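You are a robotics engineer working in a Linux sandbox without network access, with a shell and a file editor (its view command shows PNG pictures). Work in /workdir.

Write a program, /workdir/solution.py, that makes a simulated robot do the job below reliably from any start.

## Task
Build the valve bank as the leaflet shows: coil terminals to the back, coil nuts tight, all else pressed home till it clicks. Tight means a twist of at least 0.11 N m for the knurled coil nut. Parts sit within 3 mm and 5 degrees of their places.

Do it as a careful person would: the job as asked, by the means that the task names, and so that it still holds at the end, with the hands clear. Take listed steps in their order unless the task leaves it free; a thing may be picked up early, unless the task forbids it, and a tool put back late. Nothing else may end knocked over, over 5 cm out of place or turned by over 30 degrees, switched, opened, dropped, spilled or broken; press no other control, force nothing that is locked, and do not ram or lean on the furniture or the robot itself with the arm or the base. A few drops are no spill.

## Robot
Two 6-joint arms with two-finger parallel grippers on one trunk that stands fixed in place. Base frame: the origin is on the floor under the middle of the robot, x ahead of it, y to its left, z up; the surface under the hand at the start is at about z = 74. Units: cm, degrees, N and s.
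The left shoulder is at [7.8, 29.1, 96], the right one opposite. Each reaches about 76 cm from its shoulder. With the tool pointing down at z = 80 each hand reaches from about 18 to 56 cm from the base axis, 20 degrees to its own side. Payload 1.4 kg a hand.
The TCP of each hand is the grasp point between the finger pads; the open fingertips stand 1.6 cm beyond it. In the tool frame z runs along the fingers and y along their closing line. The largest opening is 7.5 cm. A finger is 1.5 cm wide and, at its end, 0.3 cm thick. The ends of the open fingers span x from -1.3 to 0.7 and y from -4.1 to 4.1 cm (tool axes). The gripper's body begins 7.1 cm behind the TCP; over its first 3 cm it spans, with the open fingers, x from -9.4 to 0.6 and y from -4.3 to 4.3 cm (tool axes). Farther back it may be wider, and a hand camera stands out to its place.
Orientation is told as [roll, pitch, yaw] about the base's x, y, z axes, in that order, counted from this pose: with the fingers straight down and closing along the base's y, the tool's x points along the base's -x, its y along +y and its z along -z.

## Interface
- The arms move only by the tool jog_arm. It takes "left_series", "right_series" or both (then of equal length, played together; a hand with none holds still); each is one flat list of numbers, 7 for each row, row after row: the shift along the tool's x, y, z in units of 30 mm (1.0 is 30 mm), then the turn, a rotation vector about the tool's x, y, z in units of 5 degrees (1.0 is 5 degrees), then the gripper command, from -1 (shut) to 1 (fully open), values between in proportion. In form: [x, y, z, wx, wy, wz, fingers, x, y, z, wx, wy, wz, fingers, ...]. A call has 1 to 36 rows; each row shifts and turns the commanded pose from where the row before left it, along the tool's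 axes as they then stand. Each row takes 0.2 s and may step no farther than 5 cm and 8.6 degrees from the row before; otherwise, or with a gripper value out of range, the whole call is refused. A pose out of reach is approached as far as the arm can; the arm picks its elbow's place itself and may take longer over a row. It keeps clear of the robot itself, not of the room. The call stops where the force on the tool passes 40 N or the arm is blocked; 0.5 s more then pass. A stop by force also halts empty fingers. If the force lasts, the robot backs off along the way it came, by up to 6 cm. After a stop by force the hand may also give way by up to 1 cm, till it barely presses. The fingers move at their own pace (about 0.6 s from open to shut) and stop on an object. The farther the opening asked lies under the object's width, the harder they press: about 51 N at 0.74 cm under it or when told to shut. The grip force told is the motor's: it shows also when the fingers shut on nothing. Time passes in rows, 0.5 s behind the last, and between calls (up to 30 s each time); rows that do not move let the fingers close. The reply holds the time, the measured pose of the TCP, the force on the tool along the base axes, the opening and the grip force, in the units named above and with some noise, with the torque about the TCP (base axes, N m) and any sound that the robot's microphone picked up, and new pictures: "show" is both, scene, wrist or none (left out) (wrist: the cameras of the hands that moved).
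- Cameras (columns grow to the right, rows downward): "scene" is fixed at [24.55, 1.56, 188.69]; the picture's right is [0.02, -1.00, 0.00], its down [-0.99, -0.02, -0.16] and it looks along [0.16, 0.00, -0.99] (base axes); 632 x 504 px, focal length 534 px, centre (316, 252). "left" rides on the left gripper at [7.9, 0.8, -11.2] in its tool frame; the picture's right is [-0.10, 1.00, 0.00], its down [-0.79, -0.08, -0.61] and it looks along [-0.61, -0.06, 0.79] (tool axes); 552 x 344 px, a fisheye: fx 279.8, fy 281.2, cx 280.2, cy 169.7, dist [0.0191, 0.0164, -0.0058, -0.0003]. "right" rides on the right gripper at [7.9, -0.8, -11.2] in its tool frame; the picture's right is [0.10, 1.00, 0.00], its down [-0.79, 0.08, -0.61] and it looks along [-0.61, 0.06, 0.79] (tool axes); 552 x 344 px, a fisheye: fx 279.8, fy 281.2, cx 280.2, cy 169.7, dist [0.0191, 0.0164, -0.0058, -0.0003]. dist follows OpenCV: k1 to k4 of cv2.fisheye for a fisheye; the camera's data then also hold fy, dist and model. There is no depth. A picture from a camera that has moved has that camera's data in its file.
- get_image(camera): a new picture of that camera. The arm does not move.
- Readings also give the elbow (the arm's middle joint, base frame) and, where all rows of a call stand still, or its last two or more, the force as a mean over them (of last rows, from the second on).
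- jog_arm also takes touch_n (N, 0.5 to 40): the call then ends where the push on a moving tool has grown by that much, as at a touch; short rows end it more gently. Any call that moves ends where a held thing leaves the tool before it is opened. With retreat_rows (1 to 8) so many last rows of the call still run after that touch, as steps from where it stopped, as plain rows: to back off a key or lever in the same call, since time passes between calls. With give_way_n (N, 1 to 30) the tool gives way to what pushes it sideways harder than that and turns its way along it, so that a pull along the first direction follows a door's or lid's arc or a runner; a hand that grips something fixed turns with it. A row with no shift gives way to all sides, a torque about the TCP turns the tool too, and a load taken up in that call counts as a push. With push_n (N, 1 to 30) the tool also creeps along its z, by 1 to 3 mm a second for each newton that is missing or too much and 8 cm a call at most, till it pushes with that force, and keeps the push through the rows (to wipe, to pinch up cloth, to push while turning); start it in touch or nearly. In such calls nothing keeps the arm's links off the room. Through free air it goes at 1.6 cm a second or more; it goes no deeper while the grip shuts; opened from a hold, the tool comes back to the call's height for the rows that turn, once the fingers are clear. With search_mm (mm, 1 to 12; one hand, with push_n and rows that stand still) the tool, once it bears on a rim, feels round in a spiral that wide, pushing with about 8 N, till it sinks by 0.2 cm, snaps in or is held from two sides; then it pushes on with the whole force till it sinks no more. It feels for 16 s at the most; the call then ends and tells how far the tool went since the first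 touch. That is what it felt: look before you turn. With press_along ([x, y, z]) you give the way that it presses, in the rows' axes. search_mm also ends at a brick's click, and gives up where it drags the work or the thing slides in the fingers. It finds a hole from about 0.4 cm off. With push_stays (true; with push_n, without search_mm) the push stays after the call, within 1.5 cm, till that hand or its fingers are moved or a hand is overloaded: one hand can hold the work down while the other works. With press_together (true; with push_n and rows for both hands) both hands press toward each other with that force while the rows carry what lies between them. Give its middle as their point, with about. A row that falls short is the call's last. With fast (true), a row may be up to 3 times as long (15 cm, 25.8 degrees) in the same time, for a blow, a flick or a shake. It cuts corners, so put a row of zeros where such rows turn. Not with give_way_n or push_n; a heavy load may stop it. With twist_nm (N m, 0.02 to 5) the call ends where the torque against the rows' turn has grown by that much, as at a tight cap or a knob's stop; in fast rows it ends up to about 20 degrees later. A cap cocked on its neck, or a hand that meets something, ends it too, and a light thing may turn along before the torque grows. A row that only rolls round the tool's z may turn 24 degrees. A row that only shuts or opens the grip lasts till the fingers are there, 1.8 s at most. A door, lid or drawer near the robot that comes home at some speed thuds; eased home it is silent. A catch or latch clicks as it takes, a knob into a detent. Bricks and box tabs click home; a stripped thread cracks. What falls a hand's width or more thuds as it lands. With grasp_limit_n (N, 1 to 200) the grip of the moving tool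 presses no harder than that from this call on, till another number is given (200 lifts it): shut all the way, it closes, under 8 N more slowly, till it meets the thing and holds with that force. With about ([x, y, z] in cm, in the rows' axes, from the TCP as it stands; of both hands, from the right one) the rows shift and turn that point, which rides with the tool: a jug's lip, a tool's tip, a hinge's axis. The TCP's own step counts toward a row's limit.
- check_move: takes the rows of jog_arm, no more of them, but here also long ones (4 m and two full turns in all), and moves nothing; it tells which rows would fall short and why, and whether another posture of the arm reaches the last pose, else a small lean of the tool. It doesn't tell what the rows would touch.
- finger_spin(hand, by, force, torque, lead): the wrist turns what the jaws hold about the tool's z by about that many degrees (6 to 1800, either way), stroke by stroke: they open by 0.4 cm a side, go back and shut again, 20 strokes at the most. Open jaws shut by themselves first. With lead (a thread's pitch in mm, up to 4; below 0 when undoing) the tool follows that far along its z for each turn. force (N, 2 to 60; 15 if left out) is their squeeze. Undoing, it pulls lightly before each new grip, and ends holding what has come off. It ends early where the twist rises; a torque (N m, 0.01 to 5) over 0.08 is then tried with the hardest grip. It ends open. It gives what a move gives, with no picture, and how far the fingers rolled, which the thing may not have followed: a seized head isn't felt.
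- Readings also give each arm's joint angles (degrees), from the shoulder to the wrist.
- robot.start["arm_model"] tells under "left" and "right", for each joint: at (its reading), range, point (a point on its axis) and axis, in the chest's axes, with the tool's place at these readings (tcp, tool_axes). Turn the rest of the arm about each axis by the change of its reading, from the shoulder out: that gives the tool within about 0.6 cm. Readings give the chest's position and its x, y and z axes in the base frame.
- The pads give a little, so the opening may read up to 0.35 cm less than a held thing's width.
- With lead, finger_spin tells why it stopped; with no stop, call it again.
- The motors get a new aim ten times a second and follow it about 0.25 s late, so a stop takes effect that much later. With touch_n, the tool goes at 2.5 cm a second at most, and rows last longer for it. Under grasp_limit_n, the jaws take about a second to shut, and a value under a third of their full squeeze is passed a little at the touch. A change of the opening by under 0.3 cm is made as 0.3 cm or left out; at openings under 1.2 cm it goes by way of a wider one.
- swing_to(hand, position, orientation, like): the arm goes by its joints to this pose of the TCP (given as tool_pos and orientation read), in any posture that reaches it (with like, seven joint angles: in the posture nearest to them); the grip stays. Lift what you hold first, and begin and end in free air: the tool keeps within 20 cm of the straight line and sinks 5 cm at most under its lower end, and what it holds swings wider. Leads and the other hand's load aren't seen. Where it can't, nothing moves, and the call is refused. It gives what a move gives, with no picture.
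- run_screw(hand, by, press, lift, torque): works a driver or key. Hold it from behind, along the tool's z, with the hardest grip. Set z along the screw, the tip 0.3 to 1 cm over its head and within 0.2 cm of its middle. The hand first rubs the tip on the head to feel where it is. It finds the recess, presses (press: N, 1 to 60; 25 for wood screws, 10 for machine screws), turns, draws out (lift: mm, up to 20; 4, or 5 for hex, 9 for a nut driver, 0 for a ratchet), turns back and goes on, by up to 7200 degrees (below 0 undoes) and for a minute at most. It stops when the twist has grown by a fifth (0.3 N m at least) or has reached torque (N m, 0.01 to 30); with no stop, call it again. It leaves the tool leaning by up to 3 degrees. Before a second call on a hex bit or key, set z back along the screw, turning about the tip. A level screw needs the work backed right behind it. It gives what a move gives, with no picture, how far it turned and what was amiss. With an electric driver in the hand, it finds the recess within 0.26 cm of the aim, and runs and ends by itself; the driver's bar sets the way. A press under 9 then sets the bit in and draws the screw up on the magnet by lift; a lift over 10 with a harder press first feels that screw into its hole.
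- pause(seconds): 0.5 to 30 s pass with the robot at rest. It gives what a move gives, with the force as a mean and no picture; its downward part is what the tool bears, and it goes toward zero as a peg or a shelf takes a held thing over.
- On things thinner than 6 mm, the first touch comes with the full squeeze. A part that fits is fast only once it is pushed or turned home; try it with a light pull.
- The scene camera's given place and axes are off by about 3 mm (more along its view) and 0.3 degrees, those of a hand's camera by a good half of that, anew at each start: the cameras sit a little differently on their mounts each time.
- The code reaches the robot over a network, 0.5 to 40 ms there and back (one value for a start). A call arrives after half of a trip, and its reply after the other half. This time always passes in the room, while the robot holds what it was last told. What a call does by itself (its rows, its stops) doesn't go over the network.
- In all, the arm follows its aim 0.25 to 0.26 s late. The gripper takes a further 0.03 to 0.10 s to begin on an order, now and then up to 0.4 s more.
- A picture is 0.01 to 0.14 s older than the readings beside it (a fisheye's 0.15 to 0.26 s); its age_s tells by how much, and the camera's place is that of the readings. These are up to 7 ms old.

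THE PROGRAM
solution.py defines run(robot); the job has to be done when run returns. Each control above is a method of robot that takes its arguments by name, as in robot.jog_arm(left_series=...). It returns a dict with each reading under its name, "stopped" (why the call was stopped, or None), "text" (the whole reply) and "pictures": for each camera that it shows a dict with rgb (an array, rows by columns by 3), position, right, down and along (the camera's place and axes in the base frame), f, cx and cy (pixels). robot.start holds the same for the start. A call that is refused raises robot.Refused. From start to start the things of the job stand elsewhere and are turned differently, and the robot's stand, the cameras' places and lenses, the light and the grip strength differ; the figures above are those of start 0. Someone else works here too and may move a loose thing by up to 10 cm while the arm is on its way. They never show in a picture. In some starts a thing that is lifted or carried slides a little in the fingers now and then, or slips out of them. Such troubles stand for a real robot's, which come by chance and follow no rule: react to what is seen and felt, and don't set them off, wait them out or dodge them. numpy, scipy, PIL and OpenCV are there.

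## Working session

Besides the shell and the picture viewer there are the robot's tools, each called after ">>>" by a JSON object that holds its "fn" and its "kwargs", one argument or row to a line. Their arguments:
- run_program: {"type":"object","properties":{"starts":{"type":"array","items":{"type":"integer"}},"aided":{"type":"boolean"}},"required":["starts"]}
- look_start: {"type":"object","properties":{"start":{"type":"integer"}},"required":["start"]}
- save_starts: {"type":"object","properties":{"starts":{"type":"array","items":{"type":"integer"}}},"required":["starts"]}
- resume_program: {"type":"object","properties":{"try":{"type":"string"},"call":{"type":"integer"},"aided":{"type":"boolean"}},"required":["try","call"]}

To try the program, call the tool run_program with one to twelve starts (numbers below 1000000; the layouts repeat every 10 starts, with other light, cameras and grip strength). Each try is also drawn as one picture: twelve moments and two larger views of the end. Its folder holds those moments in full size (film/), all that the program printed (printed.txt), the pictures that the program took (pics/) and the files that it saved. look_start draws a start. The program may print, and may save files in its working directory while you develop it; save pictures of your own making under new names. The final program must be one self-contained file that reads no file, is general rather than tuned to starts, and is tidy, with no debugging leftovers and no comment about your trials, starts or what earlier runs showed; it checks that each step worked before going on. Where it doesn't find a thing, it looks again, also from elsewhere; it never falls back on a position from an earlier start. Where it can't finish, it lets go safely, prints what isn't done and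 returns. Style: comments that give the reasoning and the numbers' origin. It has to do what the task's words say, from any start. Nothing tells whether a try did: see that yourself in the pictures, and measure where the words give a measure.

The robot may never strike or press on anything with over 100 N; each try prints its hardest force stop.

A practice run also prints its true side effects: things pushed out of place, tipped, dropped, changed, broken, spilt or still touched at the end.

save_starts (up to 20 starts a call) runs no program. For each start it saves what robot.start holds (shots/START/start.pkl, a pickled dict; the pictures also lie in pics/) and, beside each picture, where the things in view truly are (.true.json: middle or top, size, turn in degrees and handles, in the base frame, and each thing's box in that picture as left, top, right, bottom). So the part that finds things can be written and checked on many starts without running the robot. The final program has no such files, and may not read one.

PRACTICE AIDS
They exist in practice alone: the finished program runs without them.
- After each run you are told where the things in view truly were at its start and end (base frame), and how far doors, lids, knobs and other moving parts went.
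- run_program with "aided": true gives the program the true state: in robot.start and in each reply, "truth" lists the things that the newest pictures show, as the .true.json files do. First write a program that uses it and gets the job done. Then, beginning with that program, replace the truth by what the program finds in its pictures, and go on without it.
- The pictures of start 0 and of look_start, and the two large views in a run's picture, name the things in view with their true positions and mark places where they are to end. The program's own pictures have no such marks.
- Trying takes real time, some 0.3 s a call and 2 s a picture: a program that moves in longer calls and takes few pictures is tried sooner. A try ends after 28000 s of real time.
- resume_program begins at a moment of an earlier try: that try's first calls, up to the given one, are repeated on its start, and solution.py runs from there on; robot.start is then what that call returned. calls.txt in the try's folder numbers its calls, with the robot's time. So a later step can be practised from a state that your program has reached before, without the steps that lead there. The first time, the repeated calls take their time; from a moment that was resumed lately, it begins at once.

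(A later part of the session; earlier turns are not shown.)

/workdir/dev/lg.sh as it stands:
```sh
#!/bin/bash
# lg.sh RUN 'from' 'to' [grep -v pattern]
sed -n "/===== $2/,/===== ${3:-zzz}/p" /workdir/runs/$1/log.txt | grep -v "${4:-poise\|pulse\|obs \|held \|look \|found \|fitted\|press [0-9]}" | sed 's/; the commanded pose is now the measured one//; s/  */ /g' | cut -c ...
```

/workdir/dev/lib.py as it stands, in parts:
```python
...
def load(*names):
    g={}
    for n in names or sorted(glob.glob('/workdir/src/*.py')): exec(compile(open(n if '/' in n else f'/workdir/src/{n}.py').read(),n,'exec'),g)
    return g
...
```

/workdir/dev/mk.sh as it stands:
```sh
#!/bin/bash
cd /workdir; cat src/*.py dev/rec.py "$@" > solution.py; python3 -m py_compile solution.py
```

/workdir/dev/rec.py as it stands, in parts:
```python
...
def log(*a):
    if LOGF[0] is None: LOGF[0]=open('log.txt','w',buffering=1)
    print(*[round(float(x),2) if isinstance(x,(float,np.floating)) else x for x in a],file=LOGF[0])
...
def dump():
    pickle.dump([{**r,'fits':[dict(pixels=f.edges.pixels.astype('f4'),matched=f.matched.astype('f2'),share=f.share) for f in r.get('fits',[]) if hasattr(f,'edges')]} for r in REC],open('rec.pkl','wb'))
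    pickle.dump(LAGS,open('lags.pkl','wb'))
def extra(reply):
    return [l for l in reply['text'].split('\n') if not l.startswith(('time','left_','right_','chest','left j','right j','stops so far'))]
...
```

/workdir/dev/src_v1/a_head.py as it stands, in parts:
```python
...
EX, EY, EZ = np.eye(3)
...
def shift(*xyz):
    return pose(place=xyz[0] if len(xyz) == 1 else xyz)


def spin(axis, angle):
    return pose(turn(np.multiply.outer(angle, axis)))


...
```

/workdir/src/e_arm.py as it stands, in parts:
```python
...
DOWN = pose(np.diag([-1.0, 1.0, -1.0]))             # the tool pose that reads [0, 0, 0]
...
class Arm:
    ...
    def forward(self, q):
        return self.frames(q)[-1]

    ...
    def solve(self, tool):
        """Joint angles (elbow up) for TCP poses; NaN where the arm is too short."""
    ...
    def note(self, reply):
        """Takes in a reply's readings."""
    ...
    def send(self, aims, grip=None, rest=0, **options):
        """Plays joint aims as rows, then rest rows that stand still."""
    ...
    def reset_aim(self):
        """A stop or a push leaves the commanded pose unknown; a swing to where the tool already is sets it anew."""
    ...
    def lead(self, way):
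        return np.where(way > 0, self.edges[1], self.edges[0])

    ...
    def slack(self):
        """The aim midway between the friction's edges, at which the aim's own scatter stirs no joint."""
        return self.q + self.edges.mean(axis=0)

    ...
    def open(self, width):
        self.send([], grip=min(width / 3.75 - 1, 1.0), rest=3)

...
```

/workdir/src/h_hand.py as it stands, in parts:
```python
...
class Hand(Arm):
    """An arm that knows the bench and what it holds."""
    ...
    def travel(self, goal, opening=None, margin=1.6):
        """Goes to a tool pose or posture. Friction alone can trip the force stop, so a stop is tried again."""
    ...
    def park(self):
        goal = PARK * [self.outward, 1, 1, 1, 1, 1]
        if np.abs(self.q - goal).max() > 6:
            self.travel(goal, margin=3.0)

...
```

>>> {"fn": "run_program", "kwargs": {
  "starts": [0,5,6],
  "aided": true
}}

```text
start 0: the program ran to its end; ended at 702 s after 454 calls; force stops 0; side effects: none; picture: runs/016_start0/film.png
truly, at the start (base frame, cm): plug-on coil middle [54.5, 43.7, 75.3], turned -101.0 degrees; plug-on coil middle [45.0, 22.2, 75.3], turned -78.0 degrees; plug-on coil middle [60.7, 27.3, 75.3], turned -62.0 degrees; plug-on coil middle [64.7, 11.2, 75.3], turned -83.0 degrees; blue bank valve middle [48.6, 28.3, 77.0], turned -121.0 degrees; green bank valve middle [33.7, 29.9, 75.1], turned -97.0 degrees; yellow bank valve middle [63.0, 2.0, 75.1], turned 174.0 degrees; orange bank valve middle [72.4, 33.0, 75.1], turned 80.0 degrees; knurled coil nut middle [37.4, -34.8, 74.6], turned -1.0 degrees; knurled coil nut middle [27.3, -31.9, 74.6], turned -37.0 degrees; knurled coil nut middle [59.4, -18.8, 74.6], turned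 147.0 degrees; knurled coil nut middle [42.9, -46.8, 74.6], turned -130.0 degrees; blanking plate middle [43.7, 40.4, 74.9], turned 51.0 degrees; port stopper middle [39.0, -30.4, 74.6], turned -105.0 degrees; port stopper middle [62.7, -32.1, 74.6], turned 152.0 degrees; push-in gauge middle [33.8, -27.3, 76.1], turned 105.0 degrees
truly, at the end (base frame, cm): plug-on coil middle [54.5, 43.7, 75.3], turned -101.0 degrees; plug-on coil middle [45.0, 22.2, 75.3], turned -78.0 degrees; plug-on coil middle [60.7, 27.3, 75.3], turned -62.0 degrees; plug-on coil middle [64.7, 11.2, 75.3], turned -83.0 degrees; blue bank valve middle [48.6, 28.3, 77.0], turned -121.0 degrees; green bank valve middle [33.7, 29.9, 75.1], turned -97.0 degrees; yellow bank valve middle [63.0, 2.0, 75.1], turned 174.0 degrees; orange bank valve middle [72.4, 33.0, 75.1], turned 80.0 degrees; knurled coil nut middle [37.4, -34.8, 74.6], turned -1.0 degrees; knurled coil nut middle [27.3, -31.9, 74.6], turned -37.0 degrees; knurled coil nut middle [59.4, -18.8, 74.6], turned 147.0 degrees; knurled coil nut middle [42.9, -46.8, 74.6], turned -130.0 degrees; blanking plate middle [43.7, 40.4, 74.9], turned 51.0 degrees; port stopper middle [39.0, -30.4, 74.6], turned -105.0 degrees; port stopper middle [62.7, -32.1, 74.6], turned 152.0 degrees; push-in gauge middle [33.8, -27.3, 76.1], turned 105.0 degrees

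start 5: the program ran to its end; ended at 704 s after 454 calls; force stops 0; side effects: none; picture: runs/016_start5/film.png
truly, at the start (base frame, cm): plug-on coil middle [59.7, 35.2, 75.3], turned -8.0 degrees; plug-on coil middle [60.3, 22.8, 75.3], turned -76.0 degrees; plug-on coil middle [44.0, 27.7, 75.3], turned -81.0 degrees; plug-on coil middle [51.0, 22.1, 75.3], turned -53.0 degrees; blue bank valve middle [36.8, 23.5, 77.0], turned -90.0 degrees; green bank valve middle [57.7, 45.1, 75.1], turned 46.0 degrees; yellow bank valve middle [36.3, -1.6, 75.1], turned -20.0 degrees; orange bank valve middle [33.7, 35.1, 75.1], turned -2.0 degrees; knurled coil nut middle [63.2, -40.7, 74.6], turned -123.0 degrees; knurled coil nut middle [63.3, -35.7, 74.6], turned 58.0 degrees; knurled coil nut middle [57.0, -28.5, 74.6], turned -67.0 degrees; knurled coil nut middle [34.4, -30.7, 74.6], turned 175.0 degrees; blanking plate middle [33.0, 12.1, 74.9], turned 57.0 degrees; port stopper middle [57.2, -16.7, 74.6], turned -93.0 degrees; port stopper middle [37.3, -20.3, 74.6], turned -71.0 degrees; push-in gauge middle [59.4, 0.4, 76.1], turned -179.0 degrees
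truly, at the end (base frame, cm): plug-on coil middle [59.7, 35.2, 75.3], turned -8.0 degrees; plug-on coil middle [60.3, 22.8, 75.3], turned -76.0 degrees; plug-on coil middle [44.0, 27.7, 75.3], turned -81.0 degrees; plug-on coil middle [51.0, 22.1, 75.3], turned -53.0 degrees; blue bank valve middle [36.8, 23.5, 77.0], turned -90.0 degrees; green bank valve middle [57.7, 45.1, 75.1], turned 46.0 degrees; yellow bank valve middle [36.3, -1.6, 75.1], turned -20.0 degrees; orange bank valve middle [33.7, 35.1, 75.1], turned -2.0 degrees; knurled coil nut middle [63.2, -40.7, 74.6], turned -123.0 degrees; knurled coil nut middle [63.3, -35.7, 74.6], turned 58.0 degrees; knurled coil nut middle [57.0, -28.5, 74.6], turned -67.0 degrees; knurled coil nut middle [34.4, -30.7, 74.6], turned 175.0 degrees; blanking plate middle [33.0, 12.1, 74.9], turned 57.0 degrees; port stopper middle [57.2, -16.7, 74.6], turned -93.0 degrees; port stopper middle [37.3, -20.3, 74.6], turned -71.0 degrees; push-in gauge middle [59.4, 0.4, 76.1], turned -179.0 degrees

start 6: the program ran to its end; ended at 710 s after 454 calls; force stops 0; side effects: none; picture: runs/016_start6/film.png
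truly, at the start (base frame, cm): plug-on coil middle [66.1, 22.6, 75.3], turned -87.0 degrees; plug-on coil middle [56.2, 22.9, 75.3], turned -110.0 degrees; plug-on coil middle [48.6, 7.2, 75.3], turned -111.0 degrees; plug-on coil middle [65.2, 6.1, 75.3], turned -61.0 degrees; blue bank valve middle [37.5, 2.0, 77.0], turned -106.0 degrees; green bank valve middle [40.9, 28.0, 75.1], turned 80.0 degrees; yellow bank valve middle [63.0, -3.9, 75.1], turned -66.0 degrees; orange bank valve middle [42.5, 16.3, 77.0], turned -117.0 degrees; knurled coil nut middle [37.8, -14.8, 74.6], turned -75.0 degrees; knurled coil nut middle [34.0, -48.8, 74.6], turned 84.0 degrees; knurled coil nut middle [37.4, -24.3, 74.6], turned -151.0 degrees; knurled coil nut middle [37.6, -29.6, 74.6], turned -17.0 degrees; blanking plate middle [60.0, 29.8, 74.9], turned 124.0 degrees; port stopper middle [63.2, -54.8, 74.6], turned 101.0 degrees; port stopper middle [39.6, -40.9, 74.6], turned -64.0 degrees; push-in gauge middle [34.0, -41.9, 76.1], turned -158.0 degrees
truly, at the end (base frame, cm): plug-on coil middle [66.1, 22.6, 75.3], turned -87.0 degrees; plug-on coil middle [56.2, 22.9, 75.3], turned -110.0 degrees; plug-on coil middle [48.6, 7.2, 75.3], turned -111.0 degrees; plug-on coil middle [65.2, 6.1, 75.3], turned -61.0 degrees; blue bank valve middle [37.5, 2.0, 77.0], turned -106.0 degrees; green bank valve middle [40.9, 28.0, 75.1], turned 80.0 degrees; yellow bank valve middle [63.0, -3.9, 75.1], turned -66.0 degrees; orange bank valve middle [42.5, 16.3, 77.0], turned -117.0 degrees; knurled coil nut middle [37.8, -14.8, 74.6], turned -75.0 degrees; knurled coil nut middle [34.0, -48.8, 74.6], turned 84.0 degrees; knurled coil nut middle [37.4, -24.3, 74.6], turned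 -151.0 degrees; knurled coil nut middle [37.6, -29.6, 74.6], turned -17.0 degrees; blanking plate middle [60.0, 29.8, 74.9], turned 124.0 degrees; port stopper middle [63.2, -54.8, 74.6], turned 101.0 degrees; port stopper middle [39.6, -40.9, 74.6], turned -64.0 degrees; push-in gauge middle [34.0, -41.9, 76.1], turned -158.0 degrees
```

```bash
cd /workdir; grep -h "drift\|^reset" runs/016_start0/log.txt; grep -h "reset moved" runs/016_start0/log.txt | head -8; cat > dev/t2.py <<'E'
import pickle,sys,numpy as np
np.set_printoptions(precision=2,suppress=True,linewidth=220)
for s in (0,5,6):
  O=pickle.load(open(f'runs/016_start{s}/out.pkl','rb'))
  for side in ('left','right'):
    for j in (1,2,0):
      for hold in (0,1):
        line=f'{s} {side[0]} j{j+1} hold{hold} '
        for sg in (1,-1):
          D=np.array([(abs(o[3]),o[4][j]*sg) for o in O if o[0]==side and o[1]==j and o[2]==hold and o[3]*sg>0])
          m=D[:,1]>0.08
          if m.sum()>2:
            a,b=np.polyfit(D[m,0],D[m,1],1); line+=f' | {sg:+d} n{m.sum()} start {-b/a:.2f} gain {a:.2f} sd {np.std(D[m,1]-a*D[m,0]-b):.2f}'
        oth=np.array([o[4] for o in O if o[0]==side and o[1]==j and o[2]==hold])
        print(line,'  others',oth.std(axis=0))
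E
python3 dev/t2.py
```

```text
drift left 0 [-0.14  1.21 -0.94  0.7   0.83 -0.62]
drift left 1 [-0.29  1.16 -0.34  0.36  0.92 -0.94]
drift left 2 [-0.37  0.88 -0.22  0.37  1.04 -0.73]
drift left 3 [-0.13  0.89 -0.15  0.71  0.72 -0.48]
drift left 4 [-0.13  1.98 -2.11  1.49  0.64 -0.53]
drift left 5 [-0.26  1.26 -0.62  0.7   0.74 -0.83]
drift left 6 [ 0.    1.45 -0.87  0.84  0.56 -0.76]
drift left 7 [-0.35  1.14 -0.64  0.78  0.85 -1.07]
reset left 0 [-0.35  2.27 -2.42  1.47  0.97 -0.73]
reset left 1 [-0.14  1.33 -1.36  1.17  0.76 -0.62]
reset left 2 [-0.37  2.28 -2.91  1.89  0.83 -0.74]
reset left 3 [-0.09  0.83  0.36  0.09  0.67 -0.51]
reset left 4 [-0.35  1.92 -1.96  1.45  0.85 -0.88]
reset left 5 [ 0.02  1.14 -0.66  0.76  0.75 -0.36]
reset left 6 [-0.08  2.27 -2.82  1.86  0.77 -0.51]
reset left 7 [-0.26  1.68 -1.62  1.19  0.87 -0.69]
drift right 0 [ 0.14  2.23 -2.48  1.52 -0.94 -0.83]
drift right 1 [ 0.04  1.23 -0.96  0.86 -0.74 -0.88]
drift right 2 [ 0.14  1.38 -0.86  0.38 -0.92 -0.79]
drift right 3 [ 0.04  1.41 -0.89  0.52 -0.63 -0.93]
drift right 4 [ 0.44  1.66 -1.32  0.63 -0.94 -0.64]
drift right 5 [ 0.19  1.98 -1.89  0.96 -0.92 -0.71]
drift right 6 [ 0.39  2.   -2.08  1.25 -1.03 -0.61]
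drift right 7 [ 0.27  1.44 -0.95  0.36 -0.75 -0.63]
reset right 0 [ 0.18  2.02 -2.2   1.42 -0.94 -1.05]
reset right 1 [ 0.26  1.64 -1.46  0.93 -1.02 -0.72]
reset right 2 [ 0.26  1.73 -1.57  1.03 -0.94 -0.82]
reset right 3 [ 0.14  1.63 -1.58  1.02 -0.84 -0.88]
reset right 4 [ 0.25  2.23 -2.68  1.62 -0.94 -0.59]
reset right 5 [ 0.38  0.82  0.32  0.03 -0.89 -0.81]
reset right 6 [ 0.4   1.6  -1.28  0.85 -1.03 -0.85]
reset right 7 [ 0.18  1.53 -0.76  0.37 -1.02 -0.9 ]
   reset moved [-0.07 -0.04  0.09 -0.21 -0.08  0.18] 0.8
   reset moved [-0.07  0.09  0.   -0.27  0.08  0.2 ] 0.8
   reset moved [-0.09 -0.    0.03 -0.18  0.08  0.09] 0.7
   reset moved [-0.1   0.05 -0.03 -0.11  0.12  0.1 ] 0.8
   reset moved [-0.1   0.03 -0.02 -0.12  0.06  0.09] 0.8
   reset moved [-0.06  0.02  0.04 -0.16  0.01  0.16] 0.7
   reset moved [-0.08  0.03  0.01 -0.09  0.04  0.21] 0.7
   reset moved [-0.05  0.03  0.1  -0.3   0.02  0.21] 0.8
0 l j2 hold0  | +1 n7 start 2.59 gain 0.75 sd 0.35 | -1 n3 start 2.91 gain 0.92 sd 0.11   others [0.03 0.31 0.31 0.06 0.04 0.02]
0 l j2 hold1  | +1 n5 start 6.24 gain -0.26 sd 0.46 | -1 n6 start 1.81 gain 1.15 sd 0.16   others [0.06 0.75 0.42 0.08 0.02 0.02]
0 l j3 hold0  | -1 n6 start 0.91 gain 0.63 sd 0.53   others [0.06 0.03 0.72 0.09 0.04 0.02]
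0 l j3 hold1  | -1 n10 start -3.96 gain 0.11 sd 0.37   others [0.06 0.04 0.58 0.06 0.03 0.02]
0 l j1 hold0  | +1 n5 start -0.66 gain 0.13 sd 0.04 | -1 n10 start -0.17 gain 0.23 sd 0.05   others [0.18 0.03 0.13 0.04 0.02 0.02]
0 l j1 hold1  | +1 n10 start 0.32 gain 0.43 sd 0.05 | -1 n3 start 0.00 gain 0.26 sd 0.03   others [0.18 0.03 0.13 0.03 0.02 0.02]
0 r j2 hold0  | +1 n4 start 2.19 gain 0.66 sd 0.35   others [0.06 0.3  0.42 0.12 0.04 0.03]
0 r j2 hold1  | +1 n3 start 1.70 gain 0.52 sd 0.25 | -1 n3 start 2.04 gain 1.08 sd 0.67   others [0.07 0.55 0.31 0.12 0.04 0.03]
0 r j3 hold0  | +1 n4 start 0.34 gain 0.52 sd 0.39 | -1 n6 start 6.79 gain -0.11 sd 0.28   others [0.07 0.04 0.54 0.06 0.04 0.02]
0 r j3 hold1  | -1 n10 start -0.27 gain 0.40 sd 0.60   others [0.05 0.03 0.89 0.12 0.04 0.03]
0 r j1 hold0  | +1 n4 start 0.37 gain 0.57 sd 0.08 | -1 n5 start 0.22 gain 0.24 sd 0.08   others [0.16 0.02 0.18 0.07 0.03 0.03]
0 r j1 hold1  | +1 n5 start 0.54 gain 1.10 sd 0.03 | -1 n7 start 0.45 gain 0.47 sd 0.06   others [0.3  0.03 0.13 0.06 0.02 0.03]
5 l j2 hold0  | +1 n7 start 1.31 gain 0.28 sd 0.20 | -1 n3 start 3.06 gain 2.17 sd 0.05   others [0.04 0.34 0.34 0.16 0.01 0.02]
5 l j2 hold1  | +1 n5 start 0.98 gain 0.50 sd 0.40 | -1 n8 start 1.87 gain 0.74 sd 0.27   others [0.05 0.68 0.43 0.13 0.03 0.02]
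5 l j3 hold0  | +1 n9 start 5.63 gain -0.17 sd 0.33 | -1 n7 start 20.21 gain -0.04 sd 0.42   others [0.03 0.07 0.67 0.1  0.02 0.02]
5 l j3 hold1  | +1 n8 start 0.81 gain 1.07 sd 0.33 | -1 n9 start -3.13 gain 0.19 sd 0.49   others [0.03 0.06 1.02 0.15 0.02 0.02]
5 l j1 hold0  | -1 n12 start 0.20 gain 0.29 sd 0.04   others [0.13 0.03 0.19 0.1  0.01 0.02]
5 l j1 hold1  | +1 n13 start 0.15 gain 0.44 sd 0.04 | -1 n4 start 0.12 gain 0.34 sd 0.03   others [0.22 0.02 0.17 0.09 0.01 0.02]
5 r j2 hold0  | +1 n3 start 2.47 gain 1.10 sd 0.14 | -1 n4 start 2.29 gain 0.44 sd 0.19   others [0.05 0.32 0.23 0.07 0.01 0.02]
5 r j2 hold1  | +1 n4 start 1.23 gain 0.64 sd 0.14 | -1 n6 start 1.61 gain 0.81 sd 0.27   others [0.04 0.64 0.17 0.04 0.02 0.02]
5 r j3 hold0  | +1 n5 start 0.69 gain 0.66 sd 0.27 | -1 n6 start -12.10 gain 0.02 sd 0.26   others [0.03 0.02 0.46 0.03 0.02 0.02]
5 r j3 hold1  | +1 n5 start 0.25 gain 0.72 sd 0.44 | -1 n10 start 1.07 gain 1.04 sd 0.26   others [0.04 0.02 1.01 0.03 0.02 0.02]
5 r j1 hold0  | +1 n6 start 0.17 gain 0.28 sd 0.06 | -1 n8 start 0.15 gain 0.28 sd 0.03   others [0.16 0.02 0.02 0.02 0.03 0.02]
5 r j1 hold1  | +1 n8 start 0.34 gain 0.65 sd 0.03 | -1 n8 start 0.47 gain 0.61 sd 0.06   others [0.29 0.03 0.03 0.02 0.03 0.02]
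6 l j2 hold0  | +1 n8 start 1.99 gain 0.26 sd 0.08 | -1 n5 start 0.40 gain 0.15 sd 0.12   others [0.03 0.25 0.19 0.11 0.03 0.02]
6 l j2 hold1  | +1 n7 start 1.60 gain 0.68 sd 0.12 | -1 n8 start 0.99 gain 0.44 sd 0.24   others [0.03 0.66 0.23 0.15 0.02 0.02]
6 l j3 hold0  | +1 n7 start 0.75 gain 0.32 sd 0.11 | -1 n6 start 0.82 gain 0.23 sd 0.12   others [0.04 0.15 0.35 0.15 0.03 0.02]
6 l j3 hold1  | +1 n5 start -1.04 gain 0.14 sd 0.25 | -1 n6 start -0.98 gain 0.12 sd 0.14   others [0.05 0.13 0.33 0.14 0.03 0.02]
6 l j1 hold0  | +1 n5 start 0.16 gain 0.32 sd 0.07 | -1 n7 start 0.06 gain 0.21 sd 0.02   others [0.15 0.05 0.1  0.05 0.03 0.02]
6 l j1 hold1  | +1 n9 start 0.29 gain 0.64 sd 0.05 | -1 n5 start 0.63 gain 0.92 sd 0.03   others [0.27 0.05 0.09 0.05 0.03 0.02]
6 r j2 hold0  | -1 n8 start 2.10 gain 0.34 sd 0.19   others [0.03 0.22 0.09 0.05 0.02 0.03]
6 r j2 hold1  | +1 n5 start 1.77 gain 1.02 sd 0.12 | -1 n3 start 1.27 gain 0.75 sd 0.28   others [0.03 0.7  0.12 0.06 0.02 0.02]
6 r j3 hold0  | +1 n6 start 0.17 gain 0.38 sd 0.31 | -1 n10 start -1.19 gain 0.22 sd 0.28   others [0.03 0.06 0.62 0.08 0.02 0.02]
6 r j3 hold1  | +1 n9 start -1.10 gain 0.34 sd 0.39 | -1 n10 start 0.50 gain 0.81 sd 0.33   others [0.03 0.06 1.02 0.07 0.03 0.02]
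6 r j1 hold0  | +1 n4 start 0.36 gain 0.30 sd 0.04 | -1 n7 start 0.03 gain 0.28 sd 0.02   others [0.15 0.03 0.08 0.04 0.02 0.03]
6 r j1 hold1  | +1 n11 start 0.31 gain 0.52 sd 0.03 | -1 n6 start 0.37 gain 0.65 sd 0.05   others [0.29 0.04 0.08 0.05 0.02 0.02]
```

```bash
cd /workdir; cat > dev/e21.py <<'E'

def swing(self,q):
    aim=self.forward(q)
    angles = Rotation.from_matrix((aim @ DOWN)[:3, :3]).as_euler("xyz", degrees=True)
    self.note(self.robot.swing_to(hand=self.side, position=aim[:3, 3].tolist(), orientation=angles.tolist(), like=self.reply[self.side + "_joint angles"]))
    self.aim_pose, self.aim = aim, self.solve(aim)
def run(robot):
    rng=np.random.default_rng(1)
    hands=[Hand(robot,s) for s in ('left','right')]
    for h in hands: h.reset_aim()
    out=[]
    for hi,h in enumerate(hands):
        hands[1-hi].park()
        spot=np.array([50.9,7.7*h.outward,86.0+9])
        tool=shift(spot)@spin(EZ,-20*h.outward)@DOWN@spin(EY,-20)
        h.travel(tool); h.reset_aim()
        q0=h.q.copy(); log('q0',q0)
        for n in range(60):
            size=[2,0.6,0.25][n%3]
            goal=q0+rng.normal(size=6)*2 if n%3==0 else h.q+rng.normal(size=6)*size
            b=h.q.copy(); t=h.reply['time']
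            swing(h,goal+h.lead(goal-h.q))
            lag=h.aim-h.q; m=h.q-b; t=h.reply['time']-t
            b2=h.q.copy()
            if n%2: swing(h,h.slack())
            else: h.send([],rest=3)
            log(h.side,n,'want',goal-b,'moved',m,'lag',lag,'then',h.q-b2,t,extra(h.reply))
            out.append((h.side,n,goal-b,m,lag,h.q-b2))
    pickle.dump(out,open('out.pkl','wb'))
E
dev/mk.sh dev/e21.py
```

```text
(no output)
```

>>> {"fn": "run_program", "kwargs": {
  "starts": [0],
  "aided": true
}}

```text
start 0: the program ran to its end; ended at 235 s after 252 calls; force stops 0; side effects: none; picture: runs/017_start0/film.png
truly, at the start (base frame, cm): plug-on coil middle [54.5, 43.7, 75.3], turned -101.0 degrees; plug-on coil middle [45.0, 22.2, 75.3], turned -78.0 degrees; plug-on coil middle [60.7, 27.3, 75.3], turned -62.0 degrees; plug-on coil middle [64.7, 11.2, 75.3], turned -83.0 degrees; blue bank valve middle [48.6, 28.3, 77.0], turned -121.0 degrees; green bank valve middle [33.7, 29.9, 75.1], turned -97.0 degrees; yellow bank valve middle [63.0, 2.0, 75.1], turned 174.0 degrees; orange bank valve middle [72.4, 33.0, 75.1], turned 80.0 degrees; knurled coil nut middle [37.4, -34.8, 74.6], turned -1.0 degrees; knurled coil nut middle [27.3, -31.9, 74.6], turned -37.0 degrees; knurled coil nut middle [59.4, -18.8, 74.6], turned 147.0 degrees; knurled coil nut middle [42.9, -46.8, 74.6], turned -130.0 degrees; blanking plate middle [43.7, 40.4, 74.9], turned 51.0 degrees; port stopper middle [39.0, -30.4, 74.6], turned -105.0 degrees; port stopper middle [62.7, -32.1, 74.6], turned 152.0 degrees; push-in gauge middle [33.8, -27.3, 76.1], turned 105.0 degrees
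truly, at the end (base frame, cm): plug-on coil middle [54.5, 43.7, 75.3], turned -101.0 degrees; plug-on coil middle [45.0, 22.2, 75.3], turned -78.0 degrees; plug-on coil middle [60.7, 27.3, 75.3], turned -62.0 degrees; plug-on coil middle [64.7, 11.2, 75.3], turned -83.0 degrees; blue bank valve middle [48.6, 28.3, 77.0], turned -121.0 degrees; green bank valve middle [33.7, 29.9, 75.1], turned -97.0 degrees; yellow bank valve middle [63.0, 2.0, 75.1], turned 174.0 degrees; orange bank valve middle [72.4, 33.0, 75.1], turned 80.0 degrees; knurled coil nut middle [37.4, -34.8, 74.6], turned -1.0 degrees; knurled coil nut middle [27.3, -31.9, 74.6], turned -37.0 degrees; knurled coil nut middle [59.4, -18.8, 74.6], turned 147.0 degrees; knurled coil nut middle [42.9, -46.8, 74.6], turned -130.0 degrees; blanking plate middle [43.7, 40.4, 74.9], turned 51.0 degrees; port stopper middle [39.0, -30.4, 74.6], turned -105.0 degrees; port stopper middle [62.7, -32.1, 74.6], turned 152.0 degrees; push-in gauge middle [33.8, -27.3, 76.1], turned 105.0 degrees
```

```bash
cd /workdir; sed 's/  */ /g' runs/017_start0/log.txt | head -26 | cut -c1-220
```

```text
q0 [-26.47 46.19 44.61 67.92 2.12 -6.5 ]
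left 0 want [ 0.69 1.64 0.66 -2.61 1.81 0.89] moved [ 0.43 1.12 0.49 -2.01 1.39 0.98] lag [ 0.52 1.63 0.92 -1.34 1.2 0.73] then [ 0.07 0.11 0.39 -0.6 0.31 0.18] 0.8 []
left 1 want [-0.32 0.35 0.22 0.18 0.02 0.33] moved [-0.34 0.05 0.06 0.08 0.04 0.46] lag [-0.23 1.4 0.9 0.85 0.75 0.69] then [ 0.07 -0.09 -0.01 -0.01 -0.07 0.08] 0.8 []
left 2 want [-0.18 -0.04 -0.12 0.15 0.01 -0.07] moved [-0.07 -0.08 -0.1 0.09 0.13 -0.13] lag [-0.37 -1.56 -1.17 0.81 0.66 -0.77] then [-0.01 0.01 -0.08 0.01 0. -0. ] 0.7 []
left 3 want [-1.72 -1.63 -0.74 1.9 0.78 0.44] moved [-1.66 -1.17 -0.5 1.36 0.49 0.41] lag [-0.31 -2.06 -1.39 1.29 1.07 0.85] then [-0.06 -0.15 0. 0.06 0.08 0.07] 0.7 []
left 4 want [-1.63 -1.13 -0.1 -0.25 0.13 0.13] moved [-1.49 -0.68 -0.27 -0.37 0.09 0.31] lag [-0.39 -2.06 -0.99 -0.63 0.82 0.64] then [-0.08 -0.66 -0.03 -0.3 0.02 0.12] 0.8 []
left 5 want [ 0.53 -0.28 -0.09 0.51 0.16 0.17] moved [ 0.33 -0.1 0.09 0.19 0.1 0.2 ] lag [ 0.45 -1.78 -1.33 1.07 0.84 0.78] then [-0.05 0.08 -0.31 0.28 -0.15 -0.03] 0.8 []
left 6 want [ 1.82 -1.74 0.59 1.45 -4.9 -4.04] moved [ 1.69 -0.95 0.41 0.97 -3.98 -3.36] lag [ 0.38 -2.39 0.93 1.23 -1.7 -1.5 ] then [ 0.11 -0.38 0.02 0.34 -0.82 -0.62] 0.8 []
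left 7 want [-0.04 -0.57 -0.06 0.06 0.02 -0.3 ] moved [-0.25 -0.11 -0.02 0.17 0.25 -0.41] lag [-0.04 -2.05 -1.19 0.64 0.56 -0.72] then [ 0.09 0.05 0.07 -0.04 -0.11 -0.01] 0.8 []
left 8 want [ 0.15 0.22 0.08 -0.2 0.18 -0.13] moved [ 0.15 0.09 0.68 -0.33 0.21 -0.04] lag [ 0.25 1.23 0.15 -0.63 0.75 -0.9 ] then [ 0.04 -0.03 0.19 -0.19 -0.01 -0.36] 0.7 []
left 9 want [ 2.78 0.75 0.75 0.27 -0.48 1.5 ] moved [ 2.98 0.49 0.59 0.08 -0.42 1.3 ] lag [ 0.05 1.36 0.91 0.93 -0.84 1.01] then [ 0.01 -0.1 0.11 0.04 0.01 0.15] 0.7 []
left 10 want [ 0.03 0.16 -0.59 -0.66 0.12 -0.28] moved [ 0.1 0.01 0.09 -0.84 0.2 -0.22] lag [ 0.19 1.26 -1.83 -0.58 0.7 -0.88] then [ 0.01 0. -0.02 -0.01 0.01 -0.05] 0.8 []
left 11 want [ 0.06 0.19 -0.41 0.06 0.31 -0.07] moved [ 0.07 0.08 -0.12 -0.03 0.08 -0.16] lag [ 0.24 1.21 -1.44 0.84 1. -0.74] then [-0.13 -0.06 -0.03 0.07 -0. -0.02] 0.8 []
left 12 want [-3.63 3.98 -1.2 2.79 1.44 -1.85] moved [-3.8 3.44 -1.24 1.77 1.19 -1.51] lag [-0.08 1.63 -1.1 1.76 1.03 -1.16] then [-0.05 0.12 0. 0.89 0.11 -0.4 ] 0.8 []
left 13 want [-0.07 -0.27 0.47 0.12 -0.98 -0.72] moved [-0.17 -0.07 1.11 0.21 -0.62 -0.65] lag [-0.15 -1.8 0.1 0.66 -1.14 -0.88] then [ 0.03 0.06 0.1 -0.08 -0.09 -0.23] 0.7 []
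left 14 want [ 0.22 0.17 -0.16 -0. 0.11 0.12] moved [ 0.26 0.02 -0.72 -0.15 0.13 0.1 ] lag [ 0.21 1.25 -0.59 -0.6 0.76 0.83] then [ 0. 0.1 -0.1 -0. 0. 0. ] 0.8 []
left 15 want [ 3.47 -0.7 -1.05 -2.17 3.51 -0.7 ] moved [ 3.62 -0.35 -1.11 -1.67 3.11 -0.61] lag [ 0.1 -1.95 -1.09 -1.25 1.18 -0.91] then [ 0.01 0.07 -0.04 -0.18 0.13 -0.08] 0.8 []
left 16 want [-0.08 0.02 -0.86 0.2 -0.39 0.52] moved [-0.14 -0.06 -0.66 0.05 -0.37 0.49] lag [-0.2 1.18 -1.34 0.9 -0.8 0.85] then [ 0. 0.03 -0.36 0.16 -0.12 0.15] 0.7 []
left 17 want [-0.03 0.17 0.3 0.1 -0.22 -0.38] moved [-0.04 0.12 0.09 0.06 -0.37 -0.37] lag [-0.24 1.15 0.97 0.79 -0.63 -0.83] then [ 0.1 -0.11 0.11 0.02 0.1 0. ] 0.7 []
left 18 want [ 1.66 -1.13 -0.26 0.21 -1.47 5.92] moved [ 1.42 -0.26 -1.48 0.6 -1.12 5. ] lag [ 0.49 -2.47 0.07 0.35 -1.13 1.74] then [ 0.19 -0.03 -0.11 0.11 -0.29 0.91] 0.7 []
left 19 want [ 0.02 0.01 -0.43 0.28 -0.62 0.4 ] moved [-0.04 0.1 0.09 -0.11 -0.4 0.51] lag [ 0.31 1.01 -1.67 1.15 -1. 0.71] then [-0.08 0.01 -0.18 0.1 -0. -0.04] 0.8 []
left 20 want [ 0.38 -0.38 -0.62 0.15 0.64 -0.25] moved [ 0.14 -0.13 -0.02 0.01 0.4 -0.17] lag [ 0.49 -1.85 -1.75 0.89 1.02 -0.9 ] then [ 0.05 -0.03 -0.2 -0. 0.02 -0.07] 0.8 []
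left 21 want [-6.03 0.62 1.35 -1.81 -0.38 -0.85] moved [-6.29 0.55 2.31 -1.62 -0.52 -0.93] lag [ 0.01 1.17 -0.21 -0.94 -0.64 -0.74] then [-0.3 -0.07 -0. -0.23 0.01 0. ] 0.9 []
left 22 want [-0.24 0.17 -0.11 -0.51 -0.19 -0.57] moved [-0.3 0.05 0. -0.47 -0.17 -0.52] lag [-0.19 1.21 -1.26 -0.79 -0.8 -0.87] then [-0.01 -0.01 0.01 -0.29 -0.04 -0.19] 0.8 []
left 23 want [ 0. -0.28 -0.27 0.36 -0.01 -0.01] moved [ 0.24 -0.07 -0.93 0.45 -0.12 0.03] lag [ 0.01 -1.81 -0.49 0.66 -0.68 -0.87] then [ 0.01 -0.15 0.3 -0.06 0.09 0. ] 0.8 []
left 24 want [ 4.15 -1.71 0.89 2.26 1.62 -2.63] moved [ 4.37 -1.18 1.22 1.51 1.3 -2.26] lag [ 0.03 -2.13 0.41 1.51 1.09 -1.19] then [ 0.18 -0.5 0.08 0.16 0.22 -0.48] 0.8 []
```

```bash
cd /workdir; cat > dev/t3.py <<'E'
import pickle,sys,numpy as np
np.set_printoptions(precision=2,suppress=True,linewidth=200)
R=pickle.load(open(f'runs/{sys.argv[1]}/rec.pkl','rb'))
last={}
for i,r in enumerate(R):
    T=r.get('truth'); T=T['things'] if isinstance(T,dict) else T
    for x in T or []:
        c=x['centre']
        if sys.argv[2] in x['name'] and 'nut' not in x['name'].replace(sys.argv[2],'') and float(sys.argv[3])<c[2]<float(sys.argv[4]):
            k=round(c[1]/4.8*2); k=min(last,key=lambda a:abs(a-c[1])) if last and min(abs(a-c[1]) for a in last)<1.5 else c[1]
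            v=(x['yaw'],x['tilt'])
            if k not in last or abs(last[k][0]-v[0])>=2 or abs(last[k][1]-v[1])>=2: print(i,r['tag'][:26],round(r['t']),c,v); last[k]=v
E
for s in 0 3 5 6; do echo start $s; python3 dev/t3.py 015_start$s 'plug-on' 81 82.2; done; python3 - <<'E'
import json,glob
print(open('/workdir/start0/pics/000_scene.json').read()[:100])
import pickle
R=pickle.load(open('/workdir/runs/015_start0/rec.pkl','rb'))
T=R[106]['truth']; print(T if not isinstance(T,dict) else {k:(v if k!='things' else v[:30]) for k,v in T.items()})
E
```

```text
start 0
73 check coil on the blue val 691 [51.6, 7.7, 81.7] (-90.0, 0)
81 check coil on the green va 736 [51.5, 2.9, 81.7] (-90.0, 0)
88 check coil on the yellow v 778 [51.6, -2.0, 81.7] (-90.0, 0)
96 check coil on the orange v 826 [51.6, -6.8, 81.7] (-91.0, 0)
114 screw 1021 [51.6, 7.7, 81.7] (-88.0, 1)
133 screw 1296 [51.7, 7.6, 81.7] (-95.0, 0)
171 screw 1820 [51.6, 2.9, 81.7] (-88.0, 0)
173 survey 1856 [51.6, 2.9, 81.7] (-84.0, 0)
start 3
80 check coil on the blue val 809 [51.6, 7.7, 81.7] (-90.0, 0)
87 check coil on the green va 848 [51.6, 2.9, 81.7] (-90.0, 0)
94 check coil on the yellow v 894 [51.5, -1.9, 81.7] (-90.0, 0)
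101 check coil on the orange v 938 [51.6, -6.7, 81.7] (-89.0, 0)
124 pick nut 1187 [51.6, 7.6, 81.7] (-93.0, 0)
141 screw 1394 [51.6, 7.5, 81.7] (-93.0, 2)
147 screw 1490 [51.6, 7.6, 81.7] (-95.0, 0)
153 screw 1567 [51.6, 7.6, 81.7] (-97.0, 0)
165 check nut on the green val 1682 [51.6, 2.7, 81.7] (-92.0, 1)
180 screw 1909 [51.5, 3.0, 81.8] (-91.0, 3)
start 5
76 check coil on the blue val 836 [51.6, 2.6, 81.7] (-91.0, 0)
84 check coil on the green va 901 [51.6, -2.2, 81.7] (-91.0, 0)
94 check coil on the yellow v 1006 [51.6, -7.0, 81.7] (-90.0, 0)
104 check coil on the orange v 1117 [51.6, -11.8, 81.7] (-89.0, 0)
134 screw 1543 [51.6, 2.7, 81.7] (-92.0, 2)
159 screw 1907 [51.6, -2.1, 81.8] (-91.0, 2)
297 pick gauge 3546 [51.6, 2.6, 81.7] (-92.0, 0)
start 6
65 check coil on the blue val 648 [51.6, -7.5, 81.7] (-91.0, 0)
74 check coil on the green va 719 [51.6, -12.1, 81.7] (-91.0, 0)
88 check coil on the yellow v 842 [51.6, -17.0, 81.7] (-90.0, 0)
101 check nut on the blue valv 947 [51.6, -7.6, 81.7] (-91.0, 2)
105 survey 761 [51.6, -7.4, 81.7] (-90.0, 0)
138 insert nut on the green va 1448 [51.6, -12.5, 81.8] (-91.0, 4)
139 insert nut on the green va 1459 [51.6, -12.6, 81.8] (-91.0, 6)
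140 insert nut on the green va 1465 [51.6, -12.3, 81.8] (-91.0, 2)
143 check nut on the green val 1489 [51.5, -13.0, 82.0] (-91.0, 11)
147 screw 1520 [51.5, -13.1, 81.9] (-88.0, 14)
149 survey 761 [51.6, -13.3, 81.8] (-88.0, 16)
161 insert nut on the green va 1676 [51.6, -13.2, 81.8] (-88.0, 14)
175 insert nut on the green va 1796 [51.7, -12.5, 81.8] (-89.0, 5)
177 insert nut on the green va 1808 [51.7, -12.4, 81.8] (-89.0, 3)
203 check nut on the yellow va 2094 [51.6, -17.0, 81.7] (-92.0, 0)
220 screw 2298 [51.6, -17.0, 81.7] (-90.0, 1)
223 screw 2334 [51.6, -17.0, 81.7] (-95.0, 0)
227 survey 761 [51.6, -16.9, 81.7] (-93.0, 0)
{"position": [24.55, 1.56, 188.69], "right": [0.0187, -0.9998, 0.0], "down": [-0.9872, -0.0184, -0.1
[{'name': 'plug-on coil', 'centre': [51.6, -6.8, 81.7], 'size': [2.2, 4.0, 2.6], 'yaw': -91.0, 'tilt': 0, 'foot_top_z': [80.4, 83.0]}, {'name': 'plug-on coil', 'centre': [51.6, 7.7, 81.7], 'size': [2.2, 4.0, 2.6], 'yaw': -89.0, 'tilt': 0, 'foot_top_z': [80.4, 83.0]}, {'name': 'plug-on coil', 'centre': [51.6, -2.0, 81.7], 'size': [2.2, 4.0, 2.6], 'yaw': -90.0, 'tilt': 0, 'foot_top_z': [80.4, 83.0]}, {'name': 'plug-on coil', 'centre': [51.5, 2.9, 81.7], 'size': [2.2, 4.0, 2.6], 'yaw': -90.0, 'tilt': 0, 'foot_top_z': [80.4, 83.0]}, {'name': 'blue bank valve', 'centre': [48.5, 7.6, 80.7], 'size': [2.2, 7.6, 6.0], 'yaw': -90.0, 'tilt': 0, 'foot_top_z': [77.6, 83.7]}, {'name': 'green bank valve', 'centre': [48.5, 2.8, 80.6], 'size': [2.2, 7.6, 6.0], 'yaw': -90.0, 'tilt': 0, 'foot_top_z': [77.6, 83.7]}, {'name': 'yellow bank valve', 'centre': [48.5, -2.0, 80.6], 'size': [2.2, 7.6, 6.0], 'yaw': -90.0, 'tilt': 0, 'foot_top_z': [77.6, 83.7]}, {'name': 'orange bank valve', 'centre': [48.5, -6.8, 80.6], 'size': [2.2, 7.6, 6.0], 'yaw': -90.0, 'tilt': 0, 'foot_top_z':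 [77.6, 83.7]}, {'name': 'knurled coil nut', 'centre': [37.4, -34.8, 74.6], 'size': [2.1, 2.1, 1.2], 'yaw': -1.0, 'tilt': 0, 'foot_top_z': [74.0, 75.2]}, {'name': 'knurled coil nut', 'centre': [27.3, -31.9, 74.6], 'size': [2.1, 2.1, 1.2], 'yaw': -37.0, 'tilt': 0, 'foot_top_z': [74.0, 75.2]}, {'name': 'knurled coil nut', 'centre': [50.9, 7.7, 84.2], 'size': [2.1, 2.1, 1.2], 'yaw': 99.0, 'tilt': 0, 'foot_top_z': [83.6, 84.8]}, {'name': 'knurled coil nut', 'centre': [42.9, -46.8, 74.6], 'size': [2.1, 2.1, 1.2], 'yaw': -130.0, 'tilt': 0, 'foot_top_z': [74.0, 75.2]}, {'name': 'blanking plate', 'centre': [48.5, -11.6, 78.5], 'size': [2.2, 7.6, 1.8], 'yaw': -90.0, 'tilt': 0, 'foot_top_z': [77.6, 79.4]}, {'name': 'port stopper', 'centre': [39.0, -30.4, 74.6], 'size': [1.3, 1.3, 2.8], 'yaw': -105.0, 'tilt': 90, 'foot_top_z': [74.0, 75.3]}, {'name': 'port stopper', 'centre': [62.7, -32.1, 74.6], 'size': [1.3, 1.3, 2.8], 'yaw': 152.0, 'tilt': 90, 'foot_top_z': [74.0, 75.3]}, {'name': 'push-in gauge', 'centre': [33.8, -27.3, 76.1], 'size': [3.9, 3.9, 4.2], 'yaw': 105.0, 'tilt': 0, 'foot_top_z': [74.0, 78.2]}]
```

```bash
cd /workdir; W=170 dev/lg.sh 015_start3 'nut on the blue' 'nut on the yellow' | grep -v "turned 0.0" | head -70
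```

```text
===== nut on the blue valve 937.7 763.8 517
 pick nut R [62.96 -9.81 74.61] lean 40.0 yaw 60.0 w 2.05 $ 5.41 8.61 True False
 find nut 1.23 [ 0. -0.15 0. ] 0
 pick nut R [ 62.94 -10.01 74.61] lean 40.0 yaw 61.61 w 2.05 $ 5.57 8.77 True False
 touch True 0.04 -0.03
 grasp nut width 1.96 2.05 51.6 [ 0.24 -0.15 0.14 0.27 -0.7 0.06]
 entry 1 [ 0.19 0.17 1.29 -1.77 -1.28 -0.78]
 pressed nut on the blue valve False [ 0.12 0.28 1.02 -2.23 -0.46 29.47]
 off nut on the blue valve [-0. -0.03 0.32 0.37 -0.01 -0. ] []
 stroke 7.03 165.0 15.0 60.0
SNAG nut on the blue valve the nut does not come tight
 off nut on the blue valve [ 0. -0. 0.02 0.02 -0.06 0. ] []
 stroke 7.02 165.0 15.0 60.0
SNAG nut on the blue valve the nut does not come tight
 off nut on the blue valve None []
SNAG nut on the blue valve the part is not on its seat
 pick nut L [56.96 8.94 74.61] lean 50.0 yaw -90.0 w 2.05 $ 6.48 11.76 True False
 find nut 1.42 [0.15 0.31 0. ] 0
 pick nut L [57.04 9.03 74.61] lean 40.0 yaw -99.26 w 2.05 $ 8.72 13.22 True False
SNAG nut on the blue valve the part is not where it was
 pick nut L [ 35.81 -21.36 74.61] lean 30.0 yaw -60.0 w 2.05 $ 0.79 3.44 True False
 find nut 2.45 [ 0. -0.15 0. ] 0
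 pick nut L [ 35.77 -21.47 74.61] lean 30.0 yaw -54.25 w 2.05 $ 0.97 3.61 True False
 touch True 0.09 0.13
 grasp nut width 1.94 2.05 51.6 [-0.14 0.19 -0.25 0.63 -0.77 0.27]
 entry 2 [ 0.12 -0.03 0.6 -0.58 -0.76 0.23]
 pressed nut on the blue valve False [ 0.17 -0.23 0.63 -1.09 0.15 119.99]
 off nut on the blue valve [-0.01 0.01 0.46 -0.39 -0.15 0. ] [([50.9, 7.6, 84.2], -33.0, 0)]
 stroke 7.06 165.0 15.0 60.0
 stroke 0.57 [0.1 0.03 0.27] turned 162.37 z 0.23 1.99 0 [([50.9, 7.6, 84.1], 165.0, 0)]
 stroke 0.51 [ 0.12 -0.1 0.26] turned 162.79 z 0.12 2.01 0 [([50.9, 7.6, 84.1], 1.0, 0)]
 stroke 0.46 [0.05 0.07 0.16] turned 163.7 z 0.07 2.01 0 [([50.9, 7.5, 84.0], -164.0, 1)]
 stroke 0.4 [ 0.06 -0.11 -0.06] turned 162.86 z -0.16 2.01 0 [([50.9, 7.5, 84.0], 31.0, 2)]
 stroke 0.34 [-0.08 0.17 0.03] turned 162.87 z -0.02 2.01 0 [([50.9, 7.5, 83.9], -133.0, 2)]
 stroke 0.29 [0.05 0.12 0.36] turned 162.91 z 0.15 2.01 0 [([50.9, 7.5, 83.8], 61.0, 2)]
 stroke 0.23 [ 0.07 -0.04 0.07] turned 162.85 z -0.01 2.01 0 [([50.9, 7.5, 83.8], -103.0, 2)]
 stroke 0.17 [-0.04 0.18 -0.18] turned 162.61 z -0.39 2.02 0 [([50.9, 7.6, 83.7], 95.0, 1)]
 stroke 0.12 [0.1 0.07 0.02] turned 164.24 z -0.24 2.01 0 [([50.9, 7.6, 83.7], -69.0, 0)]
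 stroke 0.06 [-0.24 -0. -0.19] turned 162.3 z -0.38 2.01 0 [([50.9, 7.5, 83.6], 125.0, 1)]
 !! ['stopped in row 5 (left hand): the torque grew by the amount asked']
 stroke 0.0 [ 0.05 -0.05 0.3 ] turned 21.01 z 0.25 1.96 1 [([50.9, 7.6, 83.6], 108.0, 0)]
 !! ['stopped in row 3 (left hand): the torque grew by the amount asked']
 stroke 0 [-0.1 0.17 0.1 ] turned 3.51 z 0.12 1.94 2 [([50.9, 7.7, 83.6], 103.0, 1)]
 off nut on the blue valve [ 0.01 -0.01 -0.01 0.36 0.15 -0. ] [([50.9, 7.7, 83.6], 103.0, 0)]
===== nut on the green valve 1580.1 1008.1 788
 pick nut R [ 46.46 -35.46 74.61] lean 30.0 yaw -0.0 w 2.05 $ 0.44 3.1 True False
 find nut 2.63 [ 1.07 -0.15 0. ] 1
 pick nut R [ 47.05 -35.6 75. ] lean 20.0 yaw 1.98 w 2.05 $ 0.11 30.9 False False
 touch True 0.29 -0.32
 grasp nut width 1.97 2.05 51.8 [ 0.24 -0.04 0.58 -1.08 -1.76 0.01]
 pick nut R [ 36.18 -21.1 75. ] lean -30.0 yaw 90.06 w 2.05 $ 1.78 6.76 True False
 find nut 4.67 [-0.15 -1.07 -0. ] 0
 pick nut R [ 36.07 -22.09 74.61] lean 30.0 yaw -66.0 w 2.05 $ 0.44 3.1 True False
 find nut 1.85 [0. 0. 0.] 0
 pick nut R [ 36.05 -22.09 74.61] lean 30.0 yaw -66.47 w 2.05 $ 0.44 3.1 True False
 touch True 0.09 -0.04
 grasp nut width 1.96 2.05 51.8 [ 0.09 0.08 0.16 -0.13 -0.5 0.38]
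 entry 1 [ 0.2 0.2 1.25 1.23 -0.78 0.68]
 pressed nut on the green valve False [ 0.14 0.11 0.68 0.75 -2.13 120.7 ]
 off nut on the green valve [ 0.02 -0. 0.53 0.19 0.66 0.02] [([50.9, 2.7, 84.2], -63.0, 1)]
 stroke 10.58 105.0 40.0 90.0
SNAG nut on the green valve the nut does not come tight
 off nut on the green valve [ 0.01 -0.01 0.51 -0.13 -0.11 -0. ] [([50.9, 2.7, 84.2], -63.0, 1)]
 stroke 8.12 135.0 30.0 30.0
 stroke 0.57 [0.09 0.27 0.25] turned 133.04 z 0.21 1.99 0 [([50.9, 2.7, 84.1], 163.0, 1)]
 stroke 0.52 [0.22 0.16 0.18] turned 134.18 z 0.11 1.99 0 [([50.9, 2.8, 84.1], 29.0, 0)]
 stroke 0.48 [-0.14 0.13 -0.11] turned 132.98 z -0.09 1.99 0 [([50.9, 2.8, 84.0], -105.0, 0)]
 stroke 0.43 [-0.2 0.36 0.08] turned 132.96 z -0.0 2.01 0 [([50.9, 2.7, 84.0], 122.0, 1)]
 stroke 0.38 [-0.01 0.07 0.3 ] turned 133.17 z 0.24 1.99 0 [([50.9, 2.8, 84.0], -12.0, 0)]
 stroke 0.34 [-0.09 0.08 0.13] turned 133.1 z 0.01 1.99 0 [([50.9, 2.8, 83.9], -147.0, 0)]
```

```bash
cd /workdir; W=170 dev/lg.sh 015_start6 'nut on the green' 'nut on the yellow' 'poise\|pulse\|obs \|found \|fitted\|turned 0.0' | head -70
```

```text
===== nut on the green valve 761.1 1372.4 738
 pick nut R [ 37.98 -24.33 74.61] lean 10.0 yaw -0.0 w 2.05 $ 0.0 2.2 True False
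 look 131 pick nut 1386.8
 find nut 3.3 [-0.15 0.15 0. ] 0
 pick nut R [ 37.83 -24.27 74.61] lean 10.0 yaw -6.04 w 2.05 $ 0.0 2.2 True False
 look 132 pick nut 1389.1
SNAG nut on the green valve the part is not where it was
 look 133 survey
 pick nut R [ 37.98 -29.58 74.61] lean 10.0 yaw -0.0 w 2.05 $ 0.0 2.2 True False
 look 134 pick nut 1410.4
 find nut 3.07 [0. 0. 0.] 0
 pick nut R [ 38. -29.59 74.61] lean 10.0 yaw 3.11 w 2.05 $ 0.0 2.2 True False
 look 135 pick nut 1412.7
 touch True 0.05 -0.11
 grasp nut width 1.97 2.05 59.9 [ 0.05 0.62 0.02 -3.01 -0.65 0.78]
 look 136 pick nut 1428.9
 held 0 0.0 0.47 102 [ 0.1 -0. 0. 0.03 0.07 0. ]
 look 137 insert nut on the green valve 1436.5
 held 0 0.0 0.45 97 [ 0. -0. 0.02 0.07 -0.12 -0.01]
 look 138 insert nut on the green valve 1447.6
 held 0 0.0 0.51 108 [ 0. -0. -0.01 0.12 -0.13 -0.02]
 look 139 insert nut on the green valve 1458.7
 held 0 0.0 0.57 111 [ 0. -0.01 0.01 0.11 -0.1 -0.02]
 look 140 insert nut on the green valve 1465.1
 held 0 0.0 0.55 103 [-0. 0. -0. 0.14 -0.35 -0.04]
 look 141 insert nut on the green valve 1471.3
 held 0 0.0 0.56 107 [-0. -0. 0. 0.03 0.02 0. ]
 look 142 insert nut on the green valve 1475.3
 held 0 0.0 0.57 108 [ 0. -0. 0. 0.05 0.02 -0. ]
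 entry 5 [ 0.04 -0.1 0.23 -0.13 -0.69 0.19]
 press 3 [ 51.54 -12.7 83.53] [3.5, 1.7, 9.6] 1.97 
 press 5 [ 51.55 -12.71 83.52] [4.7, 2.2, 11.6] 1.97 
 pressed nut on the green valve False [ 0.07 -0.3 0.63 -0.84 -6.71 164.75]
 look 143 check nut on the green valve 1488.7
 look 144 check nut on the green valve 1497.3
 look 145 check nut on the green valve 1502.4
 off nut on the green valve [-0.01 0. -0.06 -0.08 -0.01 0. ] []
 stroke 6.45 165.0 10.0 90.0
 look 146 screw 1507.7
 look 147 screw 1519.6
 look 148 screw 1530.6
SNAG nut on the green valve the nut does not come tight
 look 149 survey
 look 150 check nut on the green valve 1563.0
 look 151 check nut on the green valve 1568.0
 look 152 check nut on the green valve 1575.1
 off nut on the green valve None []
SNAG nut on the green valve the part is not on its seat
 look 153 survey
 pick nut R [ 34.38 -48.78 74.61] lean 10.0 yaw -0.0 w 2.05 $ 0.0 2.2 True False
 look 154 pick nut 1599.1
 find nut 3.12 [-0.15 -0.31 0. ] 0
 pick nut R [ 34.36 -49.06 74.61] lean 10.0 yaw -2.52 w 2.05 $ 0.0 2.2 True False
 look 155 pick nut 1601.3
 touch True 0.05 0.12
 grasp nut width 0.82 2.05 59.6 [ 0. 0.85 -0.24 -1.58 1.01 1.3 ]
SNAG nut on the green valve the fingers missed the part
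 look 156 survey
 pick nut R [ 37.98 -24.18 74.61] lean 10.0 yaw 30.0 w 2.05 $ 0.0 2.2 True False
 look 157 pick nut 1645.8
 find nut 3.17 [-0.15 -0.15 0. ] 0
 pick nut R [ 37.88 -24.29 74.61] lean 10.0 yaw 23.69 w 2.05 $ 0.0 2.2 True False
 look 158 pick nut 1648.1
 touch True 0.05 -0.08
 grasp nut width 1.94 2.05 59.9 [-0.08 0.39 0.06 -0.4 0.19 0.67]
 look 159 pick nut 1656.0
 held 0 0.0 0.64 96 [-0.02 -0.01 0. 0.02 -0.06 -0. ]
 look 160 insert nut on the green valve 1663.5
 held 0 0.0 0.53 96 [ 0. -0. 0.01 -0.01 -0.29 -0.01]
 look 161 insert nut on the green valve 1675.7
```

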